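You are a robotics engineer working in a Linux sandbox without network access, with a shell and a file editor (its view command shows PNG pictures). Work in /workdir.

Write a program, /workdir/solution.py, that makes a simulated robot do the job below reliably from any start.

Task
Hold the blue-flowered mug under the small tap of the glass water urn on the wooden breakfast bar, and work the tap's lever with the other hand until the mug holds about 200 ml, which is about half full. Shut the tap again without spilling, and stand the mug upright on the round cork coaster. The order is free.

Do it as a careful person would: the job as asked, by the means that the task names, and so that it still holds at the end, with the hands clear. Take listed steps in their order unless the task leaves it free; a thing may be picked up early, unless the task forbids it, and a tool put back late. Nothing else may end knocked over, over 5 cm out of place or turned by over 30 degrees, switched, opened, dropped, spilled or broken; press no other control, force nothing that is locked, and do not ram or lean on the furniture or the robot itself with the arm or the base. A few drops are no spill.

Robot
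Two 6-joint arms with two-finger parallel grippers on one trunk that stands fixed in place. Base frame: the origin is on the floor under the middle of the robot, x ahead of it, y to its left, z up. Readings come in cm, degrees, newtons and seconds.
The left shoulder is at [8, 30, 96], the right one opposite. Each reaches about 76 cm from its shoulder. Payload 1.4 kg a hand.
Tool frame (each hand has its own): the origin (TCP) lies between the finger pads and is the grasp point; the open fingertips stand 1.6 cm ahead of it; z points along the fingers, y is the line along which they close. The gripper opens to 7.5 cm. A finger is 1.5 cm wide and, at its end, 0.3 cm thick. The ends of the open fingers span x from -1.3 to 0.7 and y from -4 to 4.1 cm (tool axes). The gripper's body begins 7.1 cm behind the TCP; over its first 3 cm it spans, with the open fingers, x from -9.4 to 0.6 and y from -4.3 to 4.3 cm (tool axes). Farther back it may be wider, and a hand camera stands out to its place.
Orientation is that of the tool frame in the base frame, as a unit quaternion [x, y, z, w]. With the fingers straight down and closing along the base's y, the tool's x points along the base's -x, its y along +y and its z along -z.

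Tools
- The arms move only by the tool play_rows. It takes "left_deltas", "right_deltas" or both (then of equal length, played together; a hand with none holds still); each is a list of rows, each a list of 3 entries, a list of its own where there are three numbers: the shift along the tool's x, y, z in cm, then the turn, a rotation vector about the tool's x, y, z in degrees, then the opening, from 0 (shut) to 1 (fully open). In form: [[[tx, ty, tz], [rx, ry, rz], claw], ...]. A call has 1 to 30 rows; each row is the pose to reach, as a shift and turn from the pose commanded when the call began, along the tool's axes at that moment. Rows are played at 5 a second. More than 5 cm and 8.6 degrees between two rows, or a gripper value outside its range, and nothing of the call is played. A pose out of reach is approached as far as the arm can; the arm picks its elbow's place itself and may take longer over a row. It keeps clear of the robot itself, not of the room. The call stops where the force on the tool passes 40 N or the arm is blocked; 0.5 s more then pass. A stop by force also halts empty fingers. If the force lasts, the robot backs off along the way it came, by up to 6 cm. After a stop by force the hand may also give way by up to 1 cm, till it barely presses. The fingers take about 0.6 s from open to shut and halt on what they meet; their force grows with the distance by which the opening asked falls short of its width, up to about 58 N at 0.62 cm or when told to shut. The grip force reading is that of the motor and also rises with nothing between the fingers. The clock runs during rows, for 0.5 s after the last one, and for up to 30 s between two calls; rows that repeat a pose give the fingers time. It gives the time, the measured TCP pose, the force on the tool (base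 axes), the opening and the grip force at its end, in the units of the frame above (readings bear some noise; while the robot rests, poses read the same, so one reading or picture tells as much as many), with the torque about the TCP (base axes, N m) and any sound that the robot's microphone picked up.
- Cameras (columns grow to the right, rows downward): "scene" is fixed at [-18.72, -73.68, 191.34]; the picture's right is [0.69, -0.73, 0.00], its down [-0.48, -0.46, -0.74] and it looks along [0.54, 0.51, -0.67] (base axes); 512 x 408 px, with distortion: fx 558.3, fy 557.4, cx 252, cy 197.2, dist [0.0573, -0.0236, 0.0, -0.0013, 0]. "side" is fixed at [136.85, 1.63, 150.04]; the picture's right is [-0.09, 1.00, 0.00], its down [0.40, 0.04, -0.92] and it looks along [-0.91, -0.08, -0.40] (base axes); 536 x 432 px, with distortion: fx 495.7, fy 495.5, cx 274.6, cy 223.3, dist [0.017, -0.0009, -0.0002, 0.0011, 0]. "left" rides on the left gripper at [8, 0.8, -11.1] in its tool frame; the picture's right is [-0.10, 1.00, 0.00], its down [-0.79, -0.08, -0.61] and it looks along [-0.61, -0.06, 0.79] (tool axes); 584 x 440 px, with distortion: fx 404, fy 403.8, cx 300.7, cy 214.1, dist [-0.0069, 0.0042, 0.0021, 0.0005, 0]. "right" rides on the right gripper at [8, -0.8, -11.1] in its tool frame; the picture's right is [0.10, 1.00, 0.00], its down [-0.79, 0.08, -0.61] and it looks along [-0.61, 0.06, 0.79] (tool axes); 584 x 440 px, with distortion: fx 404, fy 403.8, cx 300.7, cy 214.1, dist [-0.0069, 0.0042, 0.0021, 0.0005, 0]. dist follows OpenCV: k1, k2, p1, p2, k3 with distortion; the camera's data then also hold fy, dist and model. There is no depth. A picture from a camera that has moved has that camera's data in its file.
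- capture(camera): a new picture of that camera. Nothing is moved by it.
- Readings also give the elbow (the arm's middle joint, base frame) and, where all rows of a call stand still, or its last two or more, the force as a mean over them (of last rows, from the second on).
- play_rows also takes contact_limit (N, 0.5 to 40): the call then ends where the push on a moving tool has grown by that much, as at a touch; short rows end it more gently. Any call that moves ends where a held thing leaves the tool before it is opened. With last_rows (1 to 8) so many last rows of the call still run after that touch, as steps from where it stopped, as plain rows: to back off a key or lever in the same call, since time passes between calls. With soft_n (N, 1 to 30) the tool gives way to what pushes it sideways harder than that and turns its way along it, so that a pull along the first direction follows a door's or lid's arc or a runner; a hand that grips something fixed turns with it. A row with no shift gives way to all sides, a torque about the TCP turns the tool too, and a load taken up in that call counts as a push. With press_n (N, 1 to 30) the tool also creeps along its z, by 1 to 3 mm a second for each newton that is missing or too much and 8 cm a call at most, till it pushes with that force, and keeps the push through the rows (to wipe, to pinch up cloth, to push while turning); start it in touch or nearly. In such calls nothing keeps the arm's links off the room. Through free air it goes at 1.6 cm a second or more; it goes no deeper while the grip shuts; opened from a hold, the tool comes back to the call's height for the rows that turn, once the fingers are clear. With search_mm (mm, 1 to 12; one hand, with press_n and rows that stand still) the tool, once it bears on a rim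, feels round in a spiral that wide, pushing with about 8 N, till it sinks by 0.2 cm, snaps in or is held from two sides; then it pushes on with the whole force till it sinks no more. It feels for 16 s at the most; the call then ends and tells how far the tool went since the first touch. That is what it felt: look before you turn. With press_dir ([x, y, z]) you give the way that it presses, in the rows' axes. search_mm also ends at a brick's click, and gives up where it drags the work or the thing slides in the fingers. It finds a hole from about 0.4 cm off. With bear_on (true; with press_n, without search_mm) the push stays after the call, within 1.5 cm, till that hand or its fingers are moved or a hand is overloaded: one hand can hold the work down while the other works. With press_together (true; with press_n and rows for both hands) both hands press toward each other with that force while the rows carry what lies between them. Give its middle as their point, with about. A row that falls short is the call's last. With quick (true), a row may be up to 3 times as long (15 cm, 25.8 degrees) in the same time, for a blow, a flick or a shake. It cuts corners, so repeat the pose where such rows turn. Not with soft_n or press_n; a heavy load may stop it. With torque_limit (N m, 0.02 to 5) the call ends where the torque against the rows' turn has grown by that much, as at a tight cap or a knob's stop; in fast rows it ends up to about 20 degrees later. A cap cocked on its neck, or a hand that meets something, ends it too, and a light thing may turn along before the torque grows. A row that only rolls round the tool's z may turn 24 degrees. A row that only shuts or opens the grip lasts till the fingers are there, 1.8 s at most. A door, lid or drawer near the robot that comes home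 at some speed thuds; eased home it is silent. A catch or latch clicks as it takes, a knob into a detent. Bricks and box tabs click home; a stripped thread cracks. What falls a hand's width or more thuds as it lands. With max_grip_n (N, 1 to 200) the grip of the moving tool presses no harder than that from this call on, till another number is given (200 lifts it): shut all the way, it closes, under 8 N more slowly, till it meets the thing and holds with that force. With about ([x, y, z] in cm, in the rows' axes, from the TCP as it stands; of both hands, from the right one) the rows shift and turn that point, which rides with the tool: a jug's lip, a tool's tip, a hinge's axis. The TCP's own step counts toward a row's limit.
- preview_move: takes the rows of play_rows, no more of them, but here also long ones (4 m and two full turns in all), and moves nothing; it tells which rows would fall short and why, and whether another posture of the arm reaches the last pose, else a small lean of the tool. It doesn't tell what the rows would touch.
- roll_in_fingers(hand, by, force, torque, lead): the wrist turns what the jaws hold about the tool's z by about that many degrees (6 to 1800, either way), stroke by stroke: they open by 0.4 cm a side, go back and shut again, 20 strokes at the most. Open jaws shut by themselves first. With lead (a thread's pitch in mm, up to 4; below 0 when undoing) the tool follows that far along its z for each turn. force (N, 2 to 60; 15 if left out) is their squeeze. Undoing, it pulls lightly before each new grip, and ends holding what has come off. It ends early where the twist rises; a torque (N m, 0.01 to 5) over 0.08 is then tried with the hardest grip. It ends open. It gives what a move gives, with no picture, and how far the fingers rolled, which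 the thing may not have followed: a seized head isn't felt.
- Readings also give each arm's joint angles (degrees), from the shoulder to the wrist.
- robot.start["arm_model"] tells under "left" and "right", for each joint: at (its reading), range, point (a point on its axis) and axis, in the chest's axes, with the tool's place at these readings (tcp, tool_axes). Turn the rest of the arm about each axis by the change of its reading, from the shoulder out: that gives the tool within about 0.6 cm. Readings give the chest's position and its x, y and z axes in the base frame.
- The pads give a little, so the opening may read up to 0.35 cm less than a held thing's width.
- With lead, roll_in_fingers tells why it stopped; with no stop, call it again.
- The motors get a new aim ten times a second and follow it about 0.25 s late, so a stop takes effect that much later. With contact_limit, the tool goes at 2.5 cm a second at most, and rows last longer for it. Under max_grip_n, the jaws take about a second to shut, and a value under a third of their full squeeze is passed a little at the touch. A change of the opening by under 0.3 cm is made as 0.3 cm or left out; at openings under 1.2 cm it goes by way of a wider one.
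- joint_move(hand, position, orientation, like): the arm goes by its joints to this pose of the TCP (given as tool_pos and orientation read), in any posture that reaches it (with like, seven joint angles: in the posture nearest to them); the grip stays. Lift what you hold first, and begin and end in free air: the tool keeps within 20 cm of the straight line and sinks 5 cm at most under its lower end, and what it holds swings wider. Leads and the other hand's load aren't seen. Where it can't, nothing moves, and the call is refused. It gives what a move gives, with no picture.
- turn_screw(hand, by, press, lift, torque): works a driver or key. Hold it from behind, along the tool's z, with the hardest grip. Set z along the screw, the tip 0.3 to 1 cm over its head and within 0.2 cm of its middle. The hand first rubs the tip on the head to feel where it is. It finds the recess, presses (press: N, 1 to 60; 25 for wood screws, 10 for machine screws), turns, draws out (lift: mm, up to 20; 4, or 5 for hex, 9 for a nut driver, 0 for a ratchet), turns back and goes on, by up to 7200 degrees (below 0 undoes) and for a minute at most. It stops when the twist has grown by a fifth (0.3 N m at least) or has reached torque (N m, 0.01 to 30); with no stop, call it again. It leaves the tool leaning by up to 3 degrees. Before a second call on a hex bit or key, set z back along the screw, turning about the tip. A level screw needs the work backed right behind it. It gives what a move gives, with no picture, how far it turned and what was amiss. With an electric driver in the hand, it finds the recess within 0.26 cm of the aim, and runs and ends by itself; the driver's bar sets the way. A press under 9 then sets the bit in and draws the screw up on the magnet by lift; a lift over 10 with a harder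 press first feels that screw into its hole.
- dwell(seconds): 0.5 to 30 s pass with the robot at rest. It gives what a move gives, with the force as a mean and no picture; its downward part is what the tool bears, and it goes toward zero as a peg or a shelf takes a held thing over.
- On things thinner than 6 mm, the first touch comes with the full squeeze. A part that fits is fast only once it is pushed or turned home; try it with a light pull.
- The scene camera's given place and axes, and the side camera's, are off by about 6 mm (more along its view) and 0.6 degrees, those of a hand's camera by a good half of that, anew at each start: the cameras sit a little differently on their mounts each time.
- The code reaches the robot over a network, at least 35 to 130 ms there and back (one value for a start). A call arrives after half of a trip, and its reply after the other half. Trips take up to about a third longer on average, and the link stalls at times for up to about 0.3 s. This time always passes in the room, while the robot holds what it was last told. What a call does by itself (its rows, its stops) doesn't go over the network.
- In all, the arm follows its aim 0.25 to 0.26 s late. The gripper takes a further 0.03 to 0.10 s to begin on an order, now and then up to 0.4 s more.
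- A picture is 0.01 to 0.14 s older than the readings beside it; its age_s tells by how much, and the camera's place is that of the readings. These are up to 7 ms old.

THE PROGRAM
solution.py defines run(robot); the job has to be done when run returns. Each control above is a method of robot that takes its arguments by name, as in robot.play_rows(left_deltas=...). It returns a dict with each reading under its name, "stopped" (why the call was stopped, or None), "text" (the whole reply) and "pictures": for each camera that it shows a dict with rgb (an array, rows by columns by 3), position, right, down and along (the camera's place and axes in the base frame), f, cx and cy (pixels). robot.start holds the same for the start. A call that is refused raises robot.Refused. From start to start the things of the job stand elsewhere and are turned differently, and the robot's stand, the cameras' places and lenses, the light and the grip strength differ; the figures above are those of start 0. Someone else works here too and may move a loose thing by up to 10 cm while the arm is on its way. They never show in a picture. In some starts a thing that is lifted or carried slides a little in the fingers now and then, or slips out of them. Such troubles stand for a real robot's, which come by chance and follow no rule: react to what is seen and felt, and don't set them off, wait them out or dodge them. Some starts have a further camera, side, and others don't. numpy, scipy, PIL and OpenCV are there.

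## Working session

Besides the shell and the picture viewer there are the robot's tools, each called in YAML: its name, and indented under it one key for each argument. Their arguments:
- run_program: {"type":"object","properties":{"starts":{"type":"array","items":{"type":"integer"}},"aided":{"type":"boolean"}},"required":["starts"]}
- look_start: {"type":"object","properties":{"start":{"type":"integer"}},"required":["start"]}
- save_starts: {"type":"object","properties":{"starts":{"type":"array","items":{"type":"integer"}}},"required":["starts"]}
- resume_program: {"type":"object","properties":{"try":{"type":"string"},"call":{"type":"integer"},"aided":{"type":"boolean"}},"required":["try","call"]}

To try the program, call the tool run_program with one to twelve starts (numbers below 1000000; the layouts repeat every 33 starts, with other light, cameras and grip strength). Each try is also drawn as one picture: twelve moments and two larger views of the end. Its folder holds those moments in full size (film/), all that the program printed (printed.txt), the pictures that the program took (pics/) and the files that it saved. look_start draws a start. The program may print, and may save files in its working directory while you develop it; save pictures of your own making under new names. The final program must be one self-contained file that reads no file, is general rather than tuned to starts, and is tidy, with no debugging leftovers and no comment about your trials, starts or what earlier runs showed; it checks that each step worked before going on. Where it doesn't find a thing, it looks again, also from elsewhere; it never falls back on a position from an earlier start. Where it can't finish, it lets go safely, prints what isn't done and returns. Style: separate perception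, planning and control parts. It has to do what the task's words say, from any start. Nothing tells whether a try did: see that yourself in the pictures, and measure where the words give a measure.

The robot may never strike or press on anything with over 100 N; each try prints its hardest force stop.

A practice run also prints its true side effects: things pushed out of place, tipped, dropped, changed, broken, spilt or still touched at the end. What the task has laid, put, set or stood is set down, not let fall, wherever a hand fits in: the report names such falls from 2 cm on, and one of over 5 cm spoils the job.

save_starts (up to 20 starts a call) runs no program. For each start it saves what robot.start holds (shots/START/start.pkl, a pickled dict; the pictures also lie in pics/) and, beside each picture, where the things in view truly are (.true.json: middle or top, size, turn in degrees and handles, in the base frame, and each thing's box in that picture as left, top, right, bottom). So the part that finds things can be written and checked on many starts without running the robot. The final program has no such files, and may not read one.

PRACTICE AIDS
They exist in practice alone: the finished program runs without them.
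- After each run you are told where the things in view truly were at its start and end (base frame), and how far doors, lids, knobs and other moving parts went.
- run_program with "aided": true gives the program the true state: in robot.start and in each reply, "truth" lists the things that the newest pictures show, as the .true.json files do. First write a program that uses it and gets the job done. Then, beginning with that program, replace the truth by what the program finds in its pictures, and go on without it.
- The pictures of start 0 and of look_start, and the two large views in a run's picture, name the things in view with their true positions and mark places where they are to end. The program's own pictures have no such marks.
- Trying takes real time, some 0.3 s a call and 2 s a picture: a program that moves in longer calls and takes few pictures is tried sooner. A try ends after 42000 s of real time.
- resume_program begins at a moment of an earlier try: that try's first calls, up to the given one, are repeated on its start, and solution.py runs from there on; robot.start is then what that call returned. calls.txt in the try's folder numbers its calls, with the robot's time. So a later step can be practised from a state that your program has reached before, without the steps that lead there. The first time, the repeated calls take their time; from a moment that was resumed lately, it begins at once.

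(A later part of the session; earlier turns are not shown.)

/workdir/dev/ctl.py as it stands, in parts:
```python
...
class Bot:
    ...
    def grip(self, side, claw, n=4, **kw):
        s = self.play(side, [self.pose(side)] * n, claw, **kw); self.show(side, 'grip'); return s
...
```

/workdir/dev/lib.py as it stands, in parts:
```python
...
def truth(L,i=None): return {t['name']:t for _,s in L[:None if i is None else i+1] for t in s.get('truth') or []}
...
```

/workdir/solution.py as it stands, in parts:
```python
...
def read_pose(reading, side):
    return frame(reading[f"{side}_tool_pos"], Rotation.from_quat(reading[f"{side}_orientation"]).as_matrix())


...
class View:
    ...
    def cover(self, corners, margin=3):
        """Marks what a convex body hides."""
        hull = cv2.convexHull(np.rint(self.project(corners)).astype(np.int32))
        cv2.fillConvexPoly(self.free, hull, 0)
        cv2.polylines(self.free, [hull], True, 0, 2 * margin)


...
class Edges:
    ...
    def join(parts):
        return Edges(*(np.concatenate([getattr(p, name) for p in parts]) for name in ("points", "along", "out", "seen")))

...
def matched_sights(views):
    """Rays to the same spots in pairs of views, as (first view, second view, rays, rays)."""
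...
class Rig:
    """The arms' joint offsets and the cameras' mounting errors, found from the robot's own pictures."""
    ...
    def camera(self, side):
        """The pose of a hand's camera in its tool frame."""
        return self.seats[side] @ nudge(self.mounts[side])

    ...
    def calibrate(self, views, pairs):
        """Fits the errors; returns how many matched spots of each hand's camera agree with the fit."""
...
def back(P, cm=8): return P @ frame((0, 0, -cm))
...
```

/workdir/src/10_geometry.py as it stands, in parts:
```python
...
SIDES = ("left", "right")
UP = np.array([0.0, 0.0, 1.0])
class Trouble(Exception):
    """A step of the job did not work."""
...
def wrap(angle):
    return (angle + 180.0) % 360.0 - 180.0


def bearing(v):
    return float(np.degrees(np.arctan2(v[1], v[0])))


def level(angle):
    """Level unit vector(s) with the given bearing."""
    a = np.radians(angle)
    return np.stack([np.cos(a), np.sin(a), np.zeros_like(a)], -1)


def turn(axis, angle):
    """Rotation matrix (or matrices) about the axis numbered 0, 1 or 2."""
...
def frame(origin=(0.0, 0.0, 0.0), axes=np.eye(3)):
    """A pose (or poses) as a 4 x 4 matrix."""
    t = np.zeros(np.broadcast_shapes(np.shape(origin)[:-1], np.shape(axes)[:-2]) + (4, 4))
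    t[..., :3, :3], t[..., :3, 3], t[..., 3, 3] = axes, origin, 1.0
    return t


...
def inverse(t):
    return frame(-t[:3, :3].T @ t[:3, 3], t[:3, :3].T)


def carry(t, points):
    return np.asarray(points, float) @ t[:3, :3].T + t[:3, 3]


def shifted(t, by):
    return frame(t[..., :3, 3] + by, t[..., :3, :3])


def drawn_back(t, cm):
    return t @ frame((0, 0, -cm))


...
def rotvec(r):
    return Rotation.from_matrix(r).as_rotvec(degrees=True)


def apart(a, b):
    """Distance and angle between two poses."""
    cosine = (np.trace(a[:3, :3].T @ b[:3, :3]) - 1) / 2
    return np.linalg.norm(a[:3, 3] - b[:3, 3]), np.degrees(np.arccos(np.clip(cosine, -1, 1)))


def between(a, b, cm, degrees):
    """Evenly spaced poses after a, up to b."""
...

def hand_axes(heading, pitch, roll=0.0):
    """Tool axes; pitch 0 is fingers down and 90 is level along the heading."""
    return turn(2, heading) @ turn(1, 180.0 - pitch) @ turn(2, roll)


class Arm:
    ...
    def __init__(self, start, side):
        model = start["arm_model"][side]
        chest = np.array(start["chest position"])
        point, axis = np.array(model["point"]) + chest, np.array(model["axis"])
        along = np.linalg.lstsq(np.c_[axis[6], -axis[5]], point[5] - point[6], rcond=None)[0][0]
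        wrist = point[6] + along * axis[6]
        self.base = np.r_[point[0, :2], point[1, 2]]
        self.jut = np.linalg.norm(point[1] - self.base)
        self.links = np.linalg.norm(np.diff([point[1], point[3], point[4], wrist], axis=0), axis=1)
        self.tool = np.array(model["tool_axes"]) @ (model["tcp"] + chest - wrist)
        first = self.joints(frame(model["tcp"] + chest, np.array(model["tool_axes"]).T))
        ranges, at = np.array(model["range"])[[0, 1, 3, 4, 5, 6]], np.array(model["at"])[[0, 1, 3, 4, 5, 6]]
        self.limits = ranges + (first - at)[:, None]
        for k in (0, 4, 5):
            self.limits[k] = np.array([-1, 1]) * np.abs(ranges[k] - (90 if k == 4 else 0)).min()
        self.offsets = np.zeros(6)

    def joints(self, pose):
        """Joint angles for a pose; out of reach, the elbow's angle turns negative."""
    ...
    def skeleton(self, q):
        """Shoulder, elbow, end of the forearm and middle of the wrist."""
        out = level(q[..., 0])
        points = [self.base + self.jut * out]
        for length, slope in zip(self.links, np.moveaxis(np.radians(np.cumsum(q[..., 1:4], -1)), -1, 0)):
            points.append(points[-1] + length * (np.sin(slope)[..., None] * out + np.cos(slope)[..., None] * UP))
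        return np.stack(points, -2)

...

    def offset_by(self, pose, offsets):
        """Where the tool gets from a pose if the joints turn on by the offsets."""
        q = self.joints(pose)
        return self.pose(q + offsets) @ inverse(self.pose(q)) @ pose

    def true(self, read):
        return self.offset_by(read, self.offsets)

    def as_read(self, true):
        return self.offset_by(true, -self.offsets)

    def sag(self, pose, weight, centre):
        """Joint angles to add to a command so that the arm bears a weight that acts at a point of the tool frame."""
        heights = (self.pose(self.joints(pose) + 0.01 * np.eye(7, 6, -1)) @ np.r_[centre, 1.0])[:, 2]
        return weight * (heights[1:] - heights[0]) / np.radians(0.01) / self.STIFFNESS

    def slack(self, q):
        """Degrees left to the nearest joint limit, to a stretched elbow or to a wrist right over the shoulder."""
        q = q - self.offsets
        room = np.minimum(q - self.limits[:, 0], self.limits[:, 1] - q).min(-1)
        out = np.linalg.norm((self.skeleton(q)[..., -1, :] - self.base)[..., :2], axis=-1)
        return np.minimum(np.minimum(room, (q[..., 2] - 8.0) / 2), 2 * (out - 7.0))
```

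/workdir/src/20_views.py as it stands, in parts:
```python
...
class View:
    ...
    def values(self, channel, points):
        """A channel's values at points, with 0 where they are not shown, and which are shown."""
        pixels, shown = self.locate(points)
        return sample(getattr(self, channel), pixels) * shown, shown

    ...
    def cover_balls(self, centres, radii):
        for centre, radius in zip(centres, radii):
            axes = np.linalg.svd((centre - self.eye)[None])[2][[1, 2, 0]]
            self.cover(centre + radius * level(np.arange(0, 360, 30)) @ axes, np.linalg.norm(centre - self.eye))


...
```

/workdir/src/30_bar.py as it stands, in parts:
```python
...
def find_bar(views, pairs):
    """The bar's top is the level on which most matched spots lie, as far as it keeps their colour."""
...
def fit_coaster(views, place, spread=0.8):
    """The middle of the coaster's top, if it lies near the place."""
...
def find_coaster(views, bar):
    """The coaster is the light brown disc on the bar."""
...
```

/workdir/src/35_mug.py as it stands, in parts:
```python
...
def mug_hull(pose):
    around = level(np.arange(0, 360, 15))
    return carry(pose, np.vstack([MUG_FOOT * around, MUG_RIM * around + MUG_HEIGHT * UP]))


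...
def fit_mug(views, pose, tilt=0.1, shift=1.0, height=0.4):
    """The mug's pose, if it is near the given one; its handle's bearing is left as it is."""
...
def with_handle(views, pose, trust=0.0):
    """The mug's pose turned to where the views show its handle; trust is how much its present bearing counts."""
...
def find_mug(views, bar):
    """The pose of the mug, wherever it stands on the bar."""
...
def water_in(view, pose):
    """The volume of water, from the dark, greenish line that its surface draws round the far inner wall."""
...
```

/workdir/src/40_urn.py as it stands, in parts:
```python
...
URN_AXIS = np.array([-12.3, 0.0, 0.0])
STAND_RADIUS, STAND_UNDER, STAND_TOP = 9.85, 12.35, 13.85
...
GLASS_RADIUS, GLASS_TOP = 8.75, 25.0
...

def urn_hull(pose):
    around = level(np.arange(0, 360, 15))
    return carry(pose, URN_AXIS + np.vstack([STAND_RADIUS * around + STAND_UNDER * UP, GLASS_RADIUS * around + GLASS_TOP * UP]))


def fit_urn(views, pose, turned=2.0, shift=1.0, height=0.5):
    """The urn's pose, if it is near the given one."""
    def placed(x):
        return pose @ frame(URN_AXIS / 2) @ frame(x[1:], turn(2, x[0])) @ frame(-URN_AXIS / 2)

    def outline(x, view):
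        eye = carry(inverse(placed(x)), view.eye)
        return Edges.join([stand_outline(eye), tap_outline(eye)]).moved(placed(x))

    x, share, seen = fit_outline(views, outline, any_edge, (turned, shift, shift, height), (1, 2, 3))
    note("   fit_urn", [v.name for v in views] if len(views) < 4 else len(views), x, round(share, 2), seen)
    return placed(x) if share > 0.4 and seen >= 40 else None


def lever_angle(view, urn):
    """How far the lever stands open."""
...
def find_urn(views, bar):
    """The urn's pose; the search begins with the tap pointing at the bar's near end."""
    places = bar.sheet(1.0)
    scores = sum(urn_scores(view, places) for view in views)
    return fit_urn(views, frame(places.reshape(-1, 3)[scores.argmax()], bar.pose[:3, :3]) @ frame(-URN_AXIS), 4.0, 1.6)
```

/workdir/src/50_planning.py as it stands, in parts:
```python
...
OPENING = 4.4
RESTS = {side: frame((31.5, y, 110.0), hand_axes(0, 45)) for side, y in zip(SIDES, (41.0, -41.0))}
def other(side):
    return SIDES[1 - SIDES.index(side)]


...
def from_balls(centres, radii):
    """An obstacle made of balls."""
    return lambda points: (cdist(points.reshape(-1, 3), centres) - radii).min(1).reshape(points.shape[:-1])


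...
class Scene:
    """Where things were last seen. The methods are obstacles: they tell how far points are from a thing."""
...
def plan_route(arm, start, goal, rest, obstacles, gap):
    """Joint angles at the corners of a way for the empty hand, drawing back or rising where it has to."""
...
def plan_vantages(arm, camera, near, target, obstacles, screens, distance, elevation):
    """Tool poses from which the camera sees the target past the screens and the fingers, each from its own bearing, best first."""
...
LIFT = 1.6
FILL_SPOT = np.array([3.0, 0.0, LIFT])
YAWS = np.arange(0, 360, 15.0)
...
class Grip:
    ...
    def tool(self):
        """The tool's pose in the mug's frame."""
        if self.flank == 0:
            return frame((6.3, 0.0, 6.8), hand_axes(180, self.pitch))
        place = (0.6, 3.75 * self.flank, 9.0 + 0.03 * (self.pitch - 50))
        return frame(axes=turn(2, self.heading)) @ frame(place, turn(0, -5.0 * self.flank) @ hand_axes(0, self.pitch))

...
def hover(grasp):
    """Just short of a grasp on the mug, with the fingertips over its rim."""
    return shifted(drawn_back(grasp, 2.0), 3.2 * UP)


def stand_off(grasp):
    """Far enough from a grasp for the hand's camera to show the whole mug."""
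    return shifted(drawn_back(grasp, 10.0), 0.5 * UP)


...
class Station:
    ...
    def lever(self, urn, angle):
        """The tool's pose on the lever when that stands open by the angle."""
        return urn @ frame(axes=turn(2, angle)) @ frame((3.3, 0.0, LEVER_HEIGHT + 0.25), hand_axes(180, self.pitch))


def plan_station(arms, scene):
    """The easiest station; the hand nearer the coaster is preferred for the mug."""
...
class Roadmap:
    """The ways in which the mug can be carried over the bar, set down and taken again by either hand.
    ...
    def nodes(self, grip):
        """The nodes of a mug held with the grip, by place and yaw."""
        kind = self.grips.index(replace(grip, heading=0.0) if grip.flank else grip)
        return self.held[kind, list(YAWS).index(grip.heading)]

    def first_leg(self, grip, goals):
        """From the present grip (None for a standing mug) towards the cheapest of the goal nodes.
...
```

```bash
cd /workdir && python3 - <<'E'
p='src/10_geometry.py'; s=open(p).read()
s=s.replace("""        self.offsets = np.zeros(6)

    def joints""","""        self.offsets = np.zeros(6)  # true minus read joint angles
        self.bend = np.zeros(6)  # what a load adds to them

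    def joints""")
a=s.index("    def offset_by("); b=s.index("    def sag(")
s=s[:a]+'''    def true(self, read):
        """The tool's true pose for one that is read."""
        q = self.joints(read)
        return self.pose(q + self.offsets + self.bend) @ inverse(self.pose(q)) @ read

    def as_read(self, q):
        """The pose to command for true joint angles, kept within the arm's reach."""
        low = np.maximum(self.limits[:, 0] + 0.5, (-180, -180, 4, -180, -180, -180))
        return self.pose(np.clip(q - self.offsets - self.bend, low, self.limits[:, 1] - 0.5))

    def friction(self, q):
        """Degrees by which each joint trails its command."""
        stretch = np.hypot(*(self.skeleton(q)[-1] - self.base)[:2])
        return np.array([0.35, 0.017 * stretch, 0.55, 0.4, 0.4, 0.3])

'''+s[b:]
s=s.replace('''def hand_axes(''','''def smoothed(corners, cm, degrees, width):
    """Poses along a way through the corners, which are rounded over some rows; it begins and ends gently."""
    poses = [corners[0]] * width + [pose for a, b in zip(corners, corners[1:]) for pose in between(a, b, cm, degrees)]
    poses = ndimage.uniform_filter1d(np.array(poses + [corners[-1]] * (width // 2)), width, 0, mode="nearest")[width // 2 + 1:]
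    return list(frame(poses[:, :3, 3], Rotation.from_matrix(poses[:, :3, :3]).as_matrix()))


def hand_axes(''')
open(p,'w').write(s)
p='src/50_planning.py'; s=open(p).read()
s=s.replace("FILL_SPOT = np.array([3.0, 0.0, LIFT])","FILL_SPOT = np.array([2.8, 0.0, LIFT])")
open(p,'w').write(s)
E
cat > src/60_control.py <<'E'


# =====================================================================
# Control: the arms
# =====================================================================

FULL_GAP = 7.5
ROW, CALL_END = 0.2, 0.6  # seconds that a row takes, and that pass after a call's last one


class Hand:
    """One hand. Poses are true poses; the command leads them by what the soft joints give to load and friction."""

    def __init__(self, body, side):
        self.body, self.side, self.arm = body, side, body.rig.arms[side]
        self.opening = FULL_GAP
        self.weight, self.centre = 0.0, np.zeros(3)
        self.start_anew()

    def start_anew(self):
        """Takes the present pose for the one that was asked for."""
        self.goal, self.wanted = self.pose, self.joints
        self.trim, self.drift = np.zeros(6), np.zeros(6)
        self.aim = self.command(self.goal)

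    @property
    def pose(self):
        return self.arm.true(read_pose(self.body.reading, self.side))

    @property
    def joints(self):
        return self.arm.joints(self.pose)

    @property
    def gap(self):
        return self.body.reading[f"{self.side}_finger_gap"]

    @property
    def balls(self):
        return self.arm.balls(self.joints, self.gap)

    def command(self, pose):
        """The next pose to command so that the tool goes to this one."""
        q = self.arm.joints(pose) + self.trim
        self.drift = np.clip(self.drift + (q - self.wanted) / 0.2, -1, 1)
        self.goal, self.wanted = pose, q
        sag = self.arm.sag(pose, self.weight, self.centre)
        self.arm.bend = sag * (0, 0, 0, -0.28, -0.28, -0.28)
        return self.arm.as_read(q + sag + self.drift * self.arm.friction(q))

    def commands(self, poses, weight=None):
        """Commands for a pose a row, while the weight borne changes evenly to the one given."""
        weights = np.linspace(self.weight, self.weight if weight is None else weight, len(poses) + 1)[1:]
        return [self.command(pose) for pose, self.weight in zip(poses, weights)]

    def follow(self, poses, weight=None):
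        self.body.play({self.side: self.commands(poses, weight)})

    def sweep(self, corners):
        """Poses, one a row, along straight lines between joint angles."""
        self.trim[:] = 0
        poses = []
        for a, b in zip(corners, corners[1:]):
            fine = self.arm.pose(np.linspace(a, b, 21))
            rows = 20 * max(max(far / 3.2, angle / 6.5) for far, angle in map(apart, fine, fine[1:]))
            poses += list(self.arm.pose(np.linspace(a, b, int(rows) + 2))[1:])
        return poses + poses[-1:]

    def reach(self, goal, cm=1.2, within=0.25, weight=None):
        """Goes straight to the goal, and takes up what friction leaves of the move."""
        self.follow(between(self.goal, goal, cm, 4.0) + [goal], weight)
        for _ in range(4):
            far, angle = apart(self.pose, goal)
            if far < within and angle < 1.2:
                return
            error = self.arm.joints(goal) - self.joints
            self.trim = np.clip(self.trim + np.clip(error, -1, 1) * (np.abs(error) > 0.1), -2.5, 2.5)
            self.follow([goal] * 2)

    def fingers(self, opening):
        self.opening = opening
        self.body.play({self.side: [self.aim] * 2})
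        return self.gap


class Body:
    """The link to the robot: it plays rows for the hands and takes pictures."""

    def __init__(self, robot):
        self.robot, self.rig, self.reading = robot, Rig(robot.start), robot.start
        self.hands = {side: Hand(self, side) for side in SIDES}
        self.scene = None

    @property
    def clock(self):
        return self.reading["clock"]

    def play(self, commands):
        """Plays one commanded pose a row for each hand named."""
        rows = {}
        for side, poses in commands.items():
            rows[side] = [self.hands[side].aim]
            for pose in poses:
                rows[side] += between(rows[side][-1], pose, 4.8, 8.4)
        count = max(map(len, rows.values()))
        for first in range(1, count, 30):
            deltas = {}
            for side, poses in rows.items():
                hand = self.hands[side]
                aims = [poses[min(k, len(poses) - 1)] for k in range(first, min(first + 30, count))]
                deltas[f"{side}_deltas"] = [[step[:3, 3].tolist(), rotvec(step[:3, :3]).tolist(), hand.opening / FULL_GAP]
                                            for step in inverse(hand.aim) @ np.array(aims)]
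                hand.aim = aims[-1]
            self.reading = self.robot.play_rows(**deltas)
            why = self.reading["stopped"] or next((key for key in self.reading if "out of reach" in key), None)
            if why:
                for hand in map(self.hands.get, commands):
                    hand.weight *= hand.gap > EMPTY_GAP
                    hand.start_anew()
                raise Trouble(f"a move ended early ({why})")

    def look(self, name):
        """A new picture, with what the arms and the urn hide in it."""
        picture = self.robot.capture(camera=name)["pictures"][name]
        view = self.rig.view(name, picture, self.hands[name].gap if name in SIDES else None)
        for side in SIDES:
            if side != name:
                view.cover_balls(*self.hands[side].balls)
        if self.scene:
            hide_behind_urn(view, self.scene.urn)
        return view

    def fixed_looks(self):
        return [self.look(name) for name in self.rig.mounts if name not in SIDES]

    def obstacles(self, side):
        return [self.scene.from_furniture, self.scene.from_tap, self.scene.from_mug, from_balls(*self.hands[other(side)].balls)]

    def go(self, side, goal):
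        """Takes an empty hand to the goal, round whatever is in the way."""
        hand = self.hands[side]
        if apart(hand.goal, goal) > (0.1, 0.1):
            route = plan_route(hand.arm, hand.goal, goal, RESTS[side], self.obstacles(side), max(hand.gap, hand.opening))
            hand.follow(hand.sweep(route))

    def rest(self, side):
        self.go(side, RESTS[side])

    def vantages(self, side, target, distance, elevation):
        obstacles, hand = self.obstacles(side), self.hands[side]
        return plan_vantages(hand.arm, self.rig.camera(side), hand.joints, target, obstacles,
                             [obstacles[0], obstacles[-1]], distance, elevation)


# =====================================================================
# Control: looking round
# =====================================================================

# For the left hand, and mirrored for the right: place, heading, pitch, roll and opening.
FIRST_TOUR = [((36, 38, 120), 20, 50, 95, FULL_GAP), ((34, 18, 122), 0, 55, 105, 0), ((34, 28, 134), -5, 70, 110, 0),
              ((36, 24, 116), -10, 42, 45, FULL_GAP), ((36, 26, 118), -35, 55, 0, FULL_GAP),
              ((34, 26, 117), 0, 42, -75, 0), ((34, 34, 118), -15, 50, 75, 0)]
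SECOND_TOUR = [((40, 42, 130), 10, 55, 90, 0), ((42, 16, 134), 10, 55, 100, 0), ((38, 22, 128), -20, 45, 60, 0),
               ((36, 36, 124), -30, 40, 0, 0), ((32, 30, 120), -5, 55, 95, 0)]


def mirrored(side, place, heading, pitch, roll):
    sign = 1 if side == "left" else -1
    return frame(np.multiply(place, (1, sign, 1)), hand_axes(sign * heading, pitch, sign * roll))


def raise_hands(body):
    """Draws both hands back from the bar and lifts them over it."""
    commands = {}
    for side, hand in body.hands.items():
        y = hand.pose[1, 3]
        corners = [hand.pose, frame((28, y, 90), hand.pose[:3, :3]), frame((28, y, 104), hand_axes(0, 20)),
                   mirrored(side, (30, 34, 116), 0, 50, 30)]
        commands[side] = hand.commands(smoothed(corners, 3.0, 6.0, 1))
    body.play(commands)


def tour(body, stops):
    """Pictures from both hands at each of the stops."""
    views = []
    for *where, opening in stops:
        commands = {}
        for side, hand in body.hands.items():
            hand.opening = opening
            commands[side] = hand.commands(hand.sweep([hand.joints, hand.arm.joints(mirrored(side, *where))]))
        body.play(commands)
        views += [body.look(side) for side in SIDES]
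    return views


def survey(body):
    """Calibrates the arms and cameras, and finds the things of the job."""
    views = []
    raise_hands(body)
    for stops in (FIRST_TOUR, SECOND_TOUR):
        fresh = tour(body, stops) + body.fixed_looks()
        views += fresh
        pairs = matched_sights(views)
        if not pairs or min(body.rig.calibrate(views, pairs).values()) < 30:
            continue
        bar = find_bar(views, pairs)
        urn = find_urn(views, bar) if bar else None
        if urn is None:
            continue
        for view in fresh:
            hide_behind_urn(view, urn)
        coaster, mug = find_coaster(fresh, bar), find_mug(fresh, bar)
        if coaster is not None and mug is not None:
            body.scene = Scene(bar, urn, coaster, mug)
            for hand in body.hands.values():
                hand.goal = hand.pose
            return
    raise Trouble("the urn, the mug and the coaster were not all found")


def search(body, find, last_place, free_sides):
    """Looks for a thing all over the bar, from more and more places, till it is found."""
    for turn_number in range(4):
        views = []
        for side in free_sides:
            vantages = body.vantages(side, last_place, 38.0, 40.0)
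            if vantages:
                body.go(side, vantages[2 * turn_number % len(vantages)])
                views.append(body.look(side))
                body.rest(side)
        found = find(views + body.fixed_looks(), body.scene.bar)
        if found is not None:
            return found
    raise Trouble("a thing is not to be seen on the bar")
E
cat > src/65_mug_control.py <<'E'


# =====================================================================
# Control: handling the mug
# =====================================================================

MUG_WEIGHT, WATER_WEIGHT = 2.3, 0.0098  # N, and N per ml
EMPTY_GAP, WIDEST_GAP = 0.3, 1.8  # the fingers' gap on the mug or the lever lies between these


class Carrier:
    """Takes, carries and sets down the mug, handing it on by way of the bar where one grip will not do."""

    def __init__(self, body):
        self.body, self.scene = body, body.scene
        self.grip = None
        self.in_hand = None  # the mug's pose in the holding tool's frame
        self.floor = None  # the bar's height as the holding hand finds it
        self.water = 0.0

    @property
    def hand(self):
        return self.body.hands[self.grip.side]

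    @property
    def weight(self):
        return MUG_WEIGHT + WATER_WEIGHT * self.water

    def raised(self, place):
        """How high the ground under a place lies over the bar."""
        return COASTER_HEIGHT * (np.linalg.norm((place - self.scene.coaster)[:2]) < COASTER_RADIUS + MUG_FOOT)

    def sight(self, side, with_fixed=False):
        """Measures the standing mug with a hand's camera; returns how far it is from where it was expected."""
        view = self.body.look(side)
        mug = fit_mug([view], self.scene.mug, shift=1.3, height=0.5)
        if mug is None:
            raise Trouble("the mug is not where it was")
        if with_fixed:
            turned = with_handle([view] + self.body.fixed_looks(), mug, trust=0.25)
            mug = mug if turned is None else turned
        far, angle = apart(mug, self.scene.mug)
        self.scene.mug = mug
        return far, angle

    def pick_up(self, grip):
        body, hand = self.body, self.body.hands[grip.side]
        body.rest(other(grip.side))
        hand.opening = OPENING
        body.go(grip.side, stand_off(self.scene.mug @ grip.tool()))
        if self.sight(grip.side, with_fixed=True)[1] > 20:
            raise Trouble("the mug's handle is not where it was")
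        for _ in range(3):
            hand.reach(hover(self.scene.mug @ grip.tool()), within=0.4)
            if self.sight(grip.side)[0] < 0.7:
                break
        else:
            raise Trouble("the mug does not keep its place")
        mug = self.scene.mug
        self.grip, self.in_hand, self.floor = grip, inverse(grip.tool()), mug[2, 3] - self.raised(mug[:3, 3])
        hand.reach(mug @ grip.tool(), cm=0.7)
        if not EMPTY_GAP < hand.fingers(0.0) < WIDEST_GAP:
            raise Trouble("the fingers missed the mug")
        hand.centre = carry(self.in_hand, (0.3, 0, 4.5))
        hand.reach(shifted(hand.goal, LIFT * UP), cm=0.3, within=0.4, weight=self.weight)
        self.check_hold()

    def check_hold(self):
        """Measures how the mug lies in the fingers; returns the picture."""
        hand = self.hand
        view = self.body.look(hand.side)
        mug = fit_mug([view], hand.pose @ self.in_hand, tilt=4.0, shift=0.6, height=0.5)
        if mug is None or hand.gap < EMPTY_GAP:
            raise Trouble("the mug has slipped")
        self.scene.mug, self.in_hand = mug, inverse(hand.pose) @ mug
        return view

    def hold_at(self, mug):
        """Brings the held mug to a nearby pose."""
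        self.hand.reach(mug @ inverse(self.in_hand), cm=0.6, within=0.35, weight=self.weight)
        self.scene.mug = self.hand.pose @ self.in_hand

    def carry_along(self, poses):
        """Carries the mug just clear of the bar and the coaster."""
        corners = [self.hand.goal @ self.in_hand]
        for pose in poses:
            near_coaster = np.linalg.norm((pose[:3, 3] - self.scene.coaster)[:2]) < COASTER_RADIUS + MUG_FOOT + 3
            corners.append(frame((*pose[:2, 3], self.floor + LIFT + COASTER_HEIGHT * near_coaster), pose[:3, :3]))
        self.hand.follow([pose @ inverse(self.in_hand) for pose in smoothed(corners, 1.1, 4.0, 5)])
        self.check_hold()
        self.hold_at(corners[-1])

    def set_down(self):
        """Lowers the mug till it bears its own weight, lets go and draws back."""
        hand = self.hand
        mug = hand.goal @ self.in_hand
        mug = frame((*mug[:2, 3], self.floor + self.raised(mug[:3, 3])), turn(2, bearing(mug[:3, 0])))
        if hand.opening == 0 and hand.gap > EMPTY_GAP:
            self.scene.mug = mug
            hand.follow(smoothed([hand.goal, mug @ inverse(self.in_hand)], 0.35, 2.0, 3))
            hand.follow([shifted(hand.goal, -0.2 * UP)] * 6, weight=0.0)
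        self.let_go()

    def let_go(self):
        hand, self.grip = self.hand, None
        hand.weight = 0.0
        hand.fingers(OPENING)
        hand.follow(smoothed([hand.goal, hover(hand.pose), stand_off(hand.pose)], 1.0, 4.0, 1))

    def bring(self, goal, grip=None):
        """Carries the mug to the goal pose: held with the grip, or else held in any way in which it can be set down there."""
        for _ in range(8):
            roadmap = Roadmap(self.body.rig.arms, self.scene, goal[:3, 3], self.water > 0)
            ends = roadmap.standing[1]
            if grip:
                ends = roadmap.nodes(grip)[1, np.abs(wrap(roadmap.yaws - bearing(goal[:3, 0]))).argmin()]
            first_grip, poses, arrives = roadmap.first_leg(self.grip, ends)
            if self.grip is None:
                self.pick_up(first_grip)
            if arrives and grip:
                poses[-1] = goal
            self.carry_along(poses[1:] or poses)
            if arrives:
                return
            side = self.grip.side
            self.set_down()
            self.sight(side, with_fixed=True)
        raise Trouble("the mug does not get there")

    def coaster_from(self, view):
        """Where the coaster is, measured against the mug in the same picture."""
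        view.cover(mug_hull(self.scene.mug), np.linalg.norm(self.scene.mug[:3, 3] - view.eye) - MUG_FOOT)
        return fit_coaster([view], np.r_[self.scene.coaster[:2], self.floor + COASTER_HEIGHT], 1.2)

    def stand_on_coaster(self):
        body, scene = self.body, self.scene
        for _ in range(3):
            self.bring(frame(scene.coaster))
            coaster = self.coaster_from(self.check_hold())
            body.fixed_looks()
            if coaster is not None:
                break
            scene.coaster = search(body, find_coaster, scene.coaster, [other(self.grip.side)])
        else:
            raise Trouble("the coaster does not show under the mug")
        scene.coaster, side = coaster, self.grip.side
        self.hold_at(frame(coaster + LIFT * UP, turn(2, bearing(scene.mug[:3, 0]))))
        self.set_down()
        self.sight(side)
        coaster = self.coaster_from(body.look(side))
        if coaster is None or np.linalg.norm((coaster - scene.mug[:3, 3])[:2]) > COASTER_RADIUS - MUG_FOOT:
            raise Trouble("the mug does not stand well on the coaster")

    def recover(self):
        """Sets the mug down if it is held, takes the hands away, and finds the mug again."""
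        if self.grip:
            self.set_down()
        for side in SIDES:
            self.body.rest(side)
        self.scene.mug = search(self.body, find_mug, carry(self.scene.mug, (0, 0, 5)), SIDES)
E
cat > src/67_tap_control.py <<'E'


# =====================================================================
# Control: working the tap
# =====================================================================

TARGET, TOLERANCE = 200.0, 8.0
FIRST_POUR, BLIND_POUR = 100.0, 45.0
DEAD_ANGLE = 3.0  # no water runs below this
USUAL_FLOW = 0.26  # ml a second for each degree beyond it


class Filler:
    """Fills the held mug in a few pours, looking at the water and learning the flow between them."""

    def __init__(self, carrier):
        self.carrier, self.body, self.scene = carrier, carrier.body, carrier.scene
        self.station = plan_station(self.body.rig.arms, self.scene)
        self.hand = self.body.hands[other(self.station.grip.side)]
        self.urn = self.scene.urn  # as the lever hand's camera sees it
        self.dose = 0.0  # degrees beyond the dead angle, times seconds
        self.flow = USUAL_FLOW
        self.on_lever = False

    def inspect(self):
        """Looks at the tap and the mug together and brings the mug under the spout; returns the lever's angle and the water seen."""
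        body, carrier, side = self.body, self.carrier, self.hand.side
        carrier.check_hold()
        for vantage in body.vantages(side, carry(self.scene.mug, MUG_HEIGHT * UP), 24.0, 50.0)[:5]:
            body.go(side, vantage)
            for _ in range(3):
                view = body.look(side)
                urn, mug = fit_urn([view], self.urn), fit_mug([view], self.scene.mug, tilt=2.0, shift=1.3, height=0.7)
                if urn is None or mug is None:
                    break
                self.urn = urn
                error = carry(urn, FILL_SPOT) - mug[:3, 3]
                if np.linalg.norm(error) < 0.8:
                    return lever_angle(view, urn), water_in(view, mug)
                held = self.scene.mug
                carrier.hold_at(frame(held[:3, 3] + error, turn(2, bearing(held[:3, 0]))))
        raise Trouble("the mug is not seen under the tap")

    def take_lever(self, angle):
        hand = self.hand
        hand.opening = 3.0
        self.body.go(hand.side, drawn_back(self.station.lever(self.urn, angle), 4.5))
        urn = fit_urn([self.body.look(hand.side)], self.urn, turned=0.7, shift=0.5, height=0.4)
        self.urn = self.urn if urn is None else urn
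        grasp = self.station.lever(self.urn, angle)
        hand.reach(drawn_back(grasp, 3.5), within=0.4)
        self.on_lever = True
        hand.reach(grasp, cm=0.8, within=0.3)
        if not EMPTY_GAP < hand.fingers(0.0) < WIDEST_GAP:
            raise Trouble("the fingers missed the lever")

    def leave_lever(self):
        if self.on_lever:
            self.hand.fingers(3.0)
            self.hand.follow(between(self.hand.goal, drawn_back(self.hand.goal, 5.0), 1.0, 4.0))
            self.on_lever = False

    def heading(self):
        """The hand's heading, counted from the shut lever's."""
        return wrap(bearing(self.hand.pose[:3, 2]) - bearing(-self.urn[:3, 0]))

    def swing(self, start, end, rows):
        self.hand.follow([self.station.lever(self.urn, angle) for angle in np.linspace(start, end, rows + 1)[1:]])

    def shut(self, stop, lag):
        """Turns the lever back and presses it lightly on its stop, which is at the given heading."""
        for extra in (1.5, 3.0, 4.5, 6.0):
            try:
                now = self.heading()
                self.swing(now, stop - lag - extra, int((now - stop) / 7) + 2)
            except Trouble:
                continue
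            if self.heading() < stop + 0.7:
                return

    def pour(self, volume):
        """Opens the tap for as long as the volume takes, while the holding arm takes up the weight."""
        body, carrier, holder = self.body, self.carrier, self.carrier.hand
        self.take_lever(0.0)
        stop = self.heading()
        angle = asked = float(np.clip(DEAD_ANGLE + volume / self.flow / 2.5, 10.0, self.station.angle))
        rows, opened = int(asked / 7) + 2, body.clock
        try:
            self.swing(0.0, asked, rows)
            opened, angle = body.clock, self.heading() - stop
            flow = self.flow * max(angle - DEAD_ANGLE, 0.4 * asked)
            while (left := volume / flow - (body.clock - opened) - rows * ROW - CALL_END) > CALL_END and holder.gap > EMPTY_GAP:
                count = int(np.clip(round((left - CALL_END) / ROW), 1, 20))
                poured = flow * (body.clock - opened + count * ROW + CALL_END + rows * ROW / 2)
                holder.follow([holder.goal] * count, carrier.weight + WATER_WEIGHT * poured)
        finally:
            self.shut(stop, float(np.clip(asked - angle, 0.0, 3.0)))
            dose = max(angle - DEAD_ANGLE, 0.0) * (body.clock - opened)
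            self.dose += dose
            carrier.water += self.flow * dose
        self.leave_lever()

    def fill(self):
        carrier = self.carrier
        self.body.rest(self.hand.side)
        carrier.bring(self.station.mug(self.scene.urn), self.station.grip)
        for _ in range(10):
            angle, water = self.inspect()
            if angle > DEAD_ANGLE + 1:
                self.take_lever(angle)
                self.shut(self.heading() - angle, 1.0)
                self.leave_lever()
                continue
            seen = water is not None and 0.4 < water / max(carrier.water, 1.0) < 2.5
            if seen:
                carrier.water, self.flow = water, water / self.dose
            if carrier.water > TARGET - TOLERANCE:
                self.body.rest(self.hand.side)
                return
            missing = TARGET - carrier.water
            self.pour(missing if seen else min(missing, BLIND_POUR if self.dose else FIRST_POUR))
        raise Trouble("the mug does not fill")
E
cat > src/70_job.py <<'E'


# =====================================================================
# The job
# =====================================================================

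def run(robot):
    body = Body(robot)
    todo = ["fill the mug", "stand it on the coaster"]
    try:
        survey(body)
        carrier = Carrier(body)
        filler = Filler(carrier)
        steps = [filler.fill, carrier.stand_on_coaster]
        for _ in range(8):
            try:
                while todo:
                    steps[-len(todo)]()
                    todo.pop(0)
                break
            except Trouble as trouble:
                print(f"Trying again, as {trouble}.")
                filler.leave_lever()
                carrier.recover()
        for side in SIDES:
            body.rest(side)
    except (Trouble, robot.Refused) as trouble:
        print(f"Giving up, as {trouble}.")
    if todo:
        print("Not done: " + "; ".join(todo) + ".")
    else:
        print(f"The mug stands on the coaster with about {carrier.water:.0f} ml of water.")
E
python3 - <<'E'
p='/workdir/src/40_urn.py'; s=open(p).read()
a=s.index("def urn_hull("); b=s.index("def fit_urn(")
s=s[:a]+'''def hide_behind_urn(view, pose):
    around = level(np.arange(0, 360, 15))
    hull = URN_AXIS + np.vstack([STAND_RADIUS * around + STAND_UNDER * UP, GLASS_RADIUS * around + GLASS_TOP * UP])
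    view.cover(carry(pose, hull), np.linalg.norm(carry(pose, hull.mean(0)) - view.eye) + 10)


'''+s[b:]
open(p,'w').write(s)
E
cat > dev/log.py <<'E'


import pickle, time, traceback
np.set_printoptions(precision=2, suppress=True, linewidth=200, legacy="1.25")
_OUT = open("out.txt", "w"); _R = []
def note(*a):
    _OUT.write(" ".join(str(x) for x in a) + "\n"); _OUT.flush()
class Rec:
    def __init__(self, robot):
        self._r = robot; self.start = robot.start; self.Refused = robot.Refused; self.log = [("start", robot.start)]; self.clock = 0; self.marks = []
        self.truth = {t["name"]: t for t in robot.start.get("truth") or []}; self.fresh = set()
    def __getattr__(self, name):
        def call(**kw):
            s = dict(getattr(self._r, name)(**kw)); s["_kw"] = kw
            self.log.append(("cap:" if name == "capture" else name, s)); self.clock = s.get("clock", self.clock)
            self.fresh = {t["name"] for t in s.get("truth") or []}
            self.truth.update({t["name"]: t for t in s.get("truth") or []})
            if s.get("stopped"): note("STOP", len(self.log) - 1, s["stopped"], s["text"][:600])
            snd = [f"{k}: {v}" for k, v in s.items() if "sound" in k or "hear" in k or "out of reach" in k]
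            if snd: note("SOUND", len(self.log) - 1, snd)
            return s
        return call
def _truths():
    r = _R[0]; out = ""
    if "floral mug" in r.fresh:
        t = r.truth["floral mug"]; out += f" TRUE mug {np.array(t['centre']) - 2.0 * level(t['yaw']) - (0, 0, 5)} yaw {t['yaw']} tilt {t.get('tilt')}"
    if "water filter urn tap" in r.fresh: out += f" lever {r.truth['water filter urn tap']['now']}"
    return out
def _wrap(cls, name, after=None):
    f = getattr(cls, name)
    def g(self, *a, **k):
        r = _R[0]
        if not after: note(f"#{len(r.log) - 1} [{r.clock:.1f}] {name}", *[x for x in a if isinstance(x, (str, float, Grip))])
        out = f(self, *a, **k)
        if after: note(f"  #{len(r.log) - 1} [{r.clock:.1f}] {name}", after(self, out, *a, **k))
        return out
    setattr(cls, name, g)
def _pm(m): return f"{m[:3, 3]} yaw {bearing(m[:3, 0]):.0f} tilt {np.degrees(np.arccos(min(1, m[2, 2]))):.1f}"
for _n in ("pick_up", "carry_along", "set_down", "stand_on_coaster", "recover"): _wrap(Carrier, _n)
for _n in ("inspect", "take_lever", "pour", "shut"): _wrap(Filler, _n)
def _look(b, v, name):
    r = _R[0]; r.marks.append((len(r.log) - 1, name, v.pose.copy(), None if b.scene is None else (b.scene.mug.copy(), b.scene.coaster.copy(), b.scene.urn.copy()), {s: h.balls for s, h in b.hands.items()}))
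    return name + (_truths() if b.scene else "")
_wrap(Body, "look", _look)
_wrap(Carrier, "sight", lambda c, o, *a, **k: _pm(c.scene.mug))
_wrap(Carrier, "check_hold", lambda c, o: _pm(c.scene.mug) + f" floor {c.floor:.2f} in hand {(c.grip.tool() @ c.in_hand)[:3, 3]} {rotvec((c.grip.tool() @ c.in_hand)[:3, :3])}")
_wrap(Carrier, "coaster_from", lambda c, o, v: f"{o} mug {c.scene.mug[:3, 3]} TRUE {_R[0].truth.get('cork coaster', {}).get('centre')}")
_wrap(Hand, "reach", lambda h, o, goal, **k: f"{h.side} err {h.pose[:3, 3] - goal[:3, 3]} {apart(h.pose, goal)[1]:.1f} trim {h.trim}")
_wrap(Hand, "fingers", lambda h, o, x: f"{h.side} {x} gap {o} F {h.body.reading[h.side + '_contact_force']} off {h.pose[:3, 3] - h.goal[:3, 3]}")
_wrap(Filler, "swing", lambda f, o, a, b, n: f"{a:.1f} -> {b:.1f} got {f.heading():.1f} T {f.body.reading[f.hand.side + '_ft_torque']} F {f.body.reading[f.hand.side + '_contact_force']}")
_wrap(Filler, "inspect", lambda f, o: f"{o} expected {f.carrier.water:.0f} dose {f.dose:.0f} urn {_pm(f.urn)}")
_wrap(Rig, "calibrate", lambda r, o, *a: f"{o} {[r.arms[s].offsets for s in SIDES]}")
_B = []
_wrap(Body, "__init__", lambda b, o, r: _B.append(b))
_print = print
def print(*a): note("PRINT", *a); _print(*a)
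_run = run
def run(robot):
    r = Rec(robot); _R[:] = [r]
    try:
        _run(r)
    except Exception:
        note(traceback.format_exc()); raise
    finally:
        b = _B[0]
        note("END", r.clock, len(r.log), sum(t == "cap:" for t, _ in r.log))
        pickle.dump(r.log, open("log.pkl", "wb"))
        pickle.dump(dict(off={s: b.rig.arms[s].offsets for s in SIDES}, mounts=b.rig.mounts, marks=r.marks, bar=b.scene and b.scene.bar.pose), open("rig.pkl", "wb"))
E
cat > dev/mk.sh <<'E'
#!/bin/bash
cd /workdir; cat src/*.py dev/log.py "$@" > solution.py; python3 -m py_compile solution.py
E
dev/mk.sh; python3 -c "import numpy, scipy; print(numpy.__version__, scipy.__version__)"; python3 -m pyflakes solution.py 2>&1 | head
```

```text
2.3.5 1.16.1
python3.13: No module named pyflakes
```

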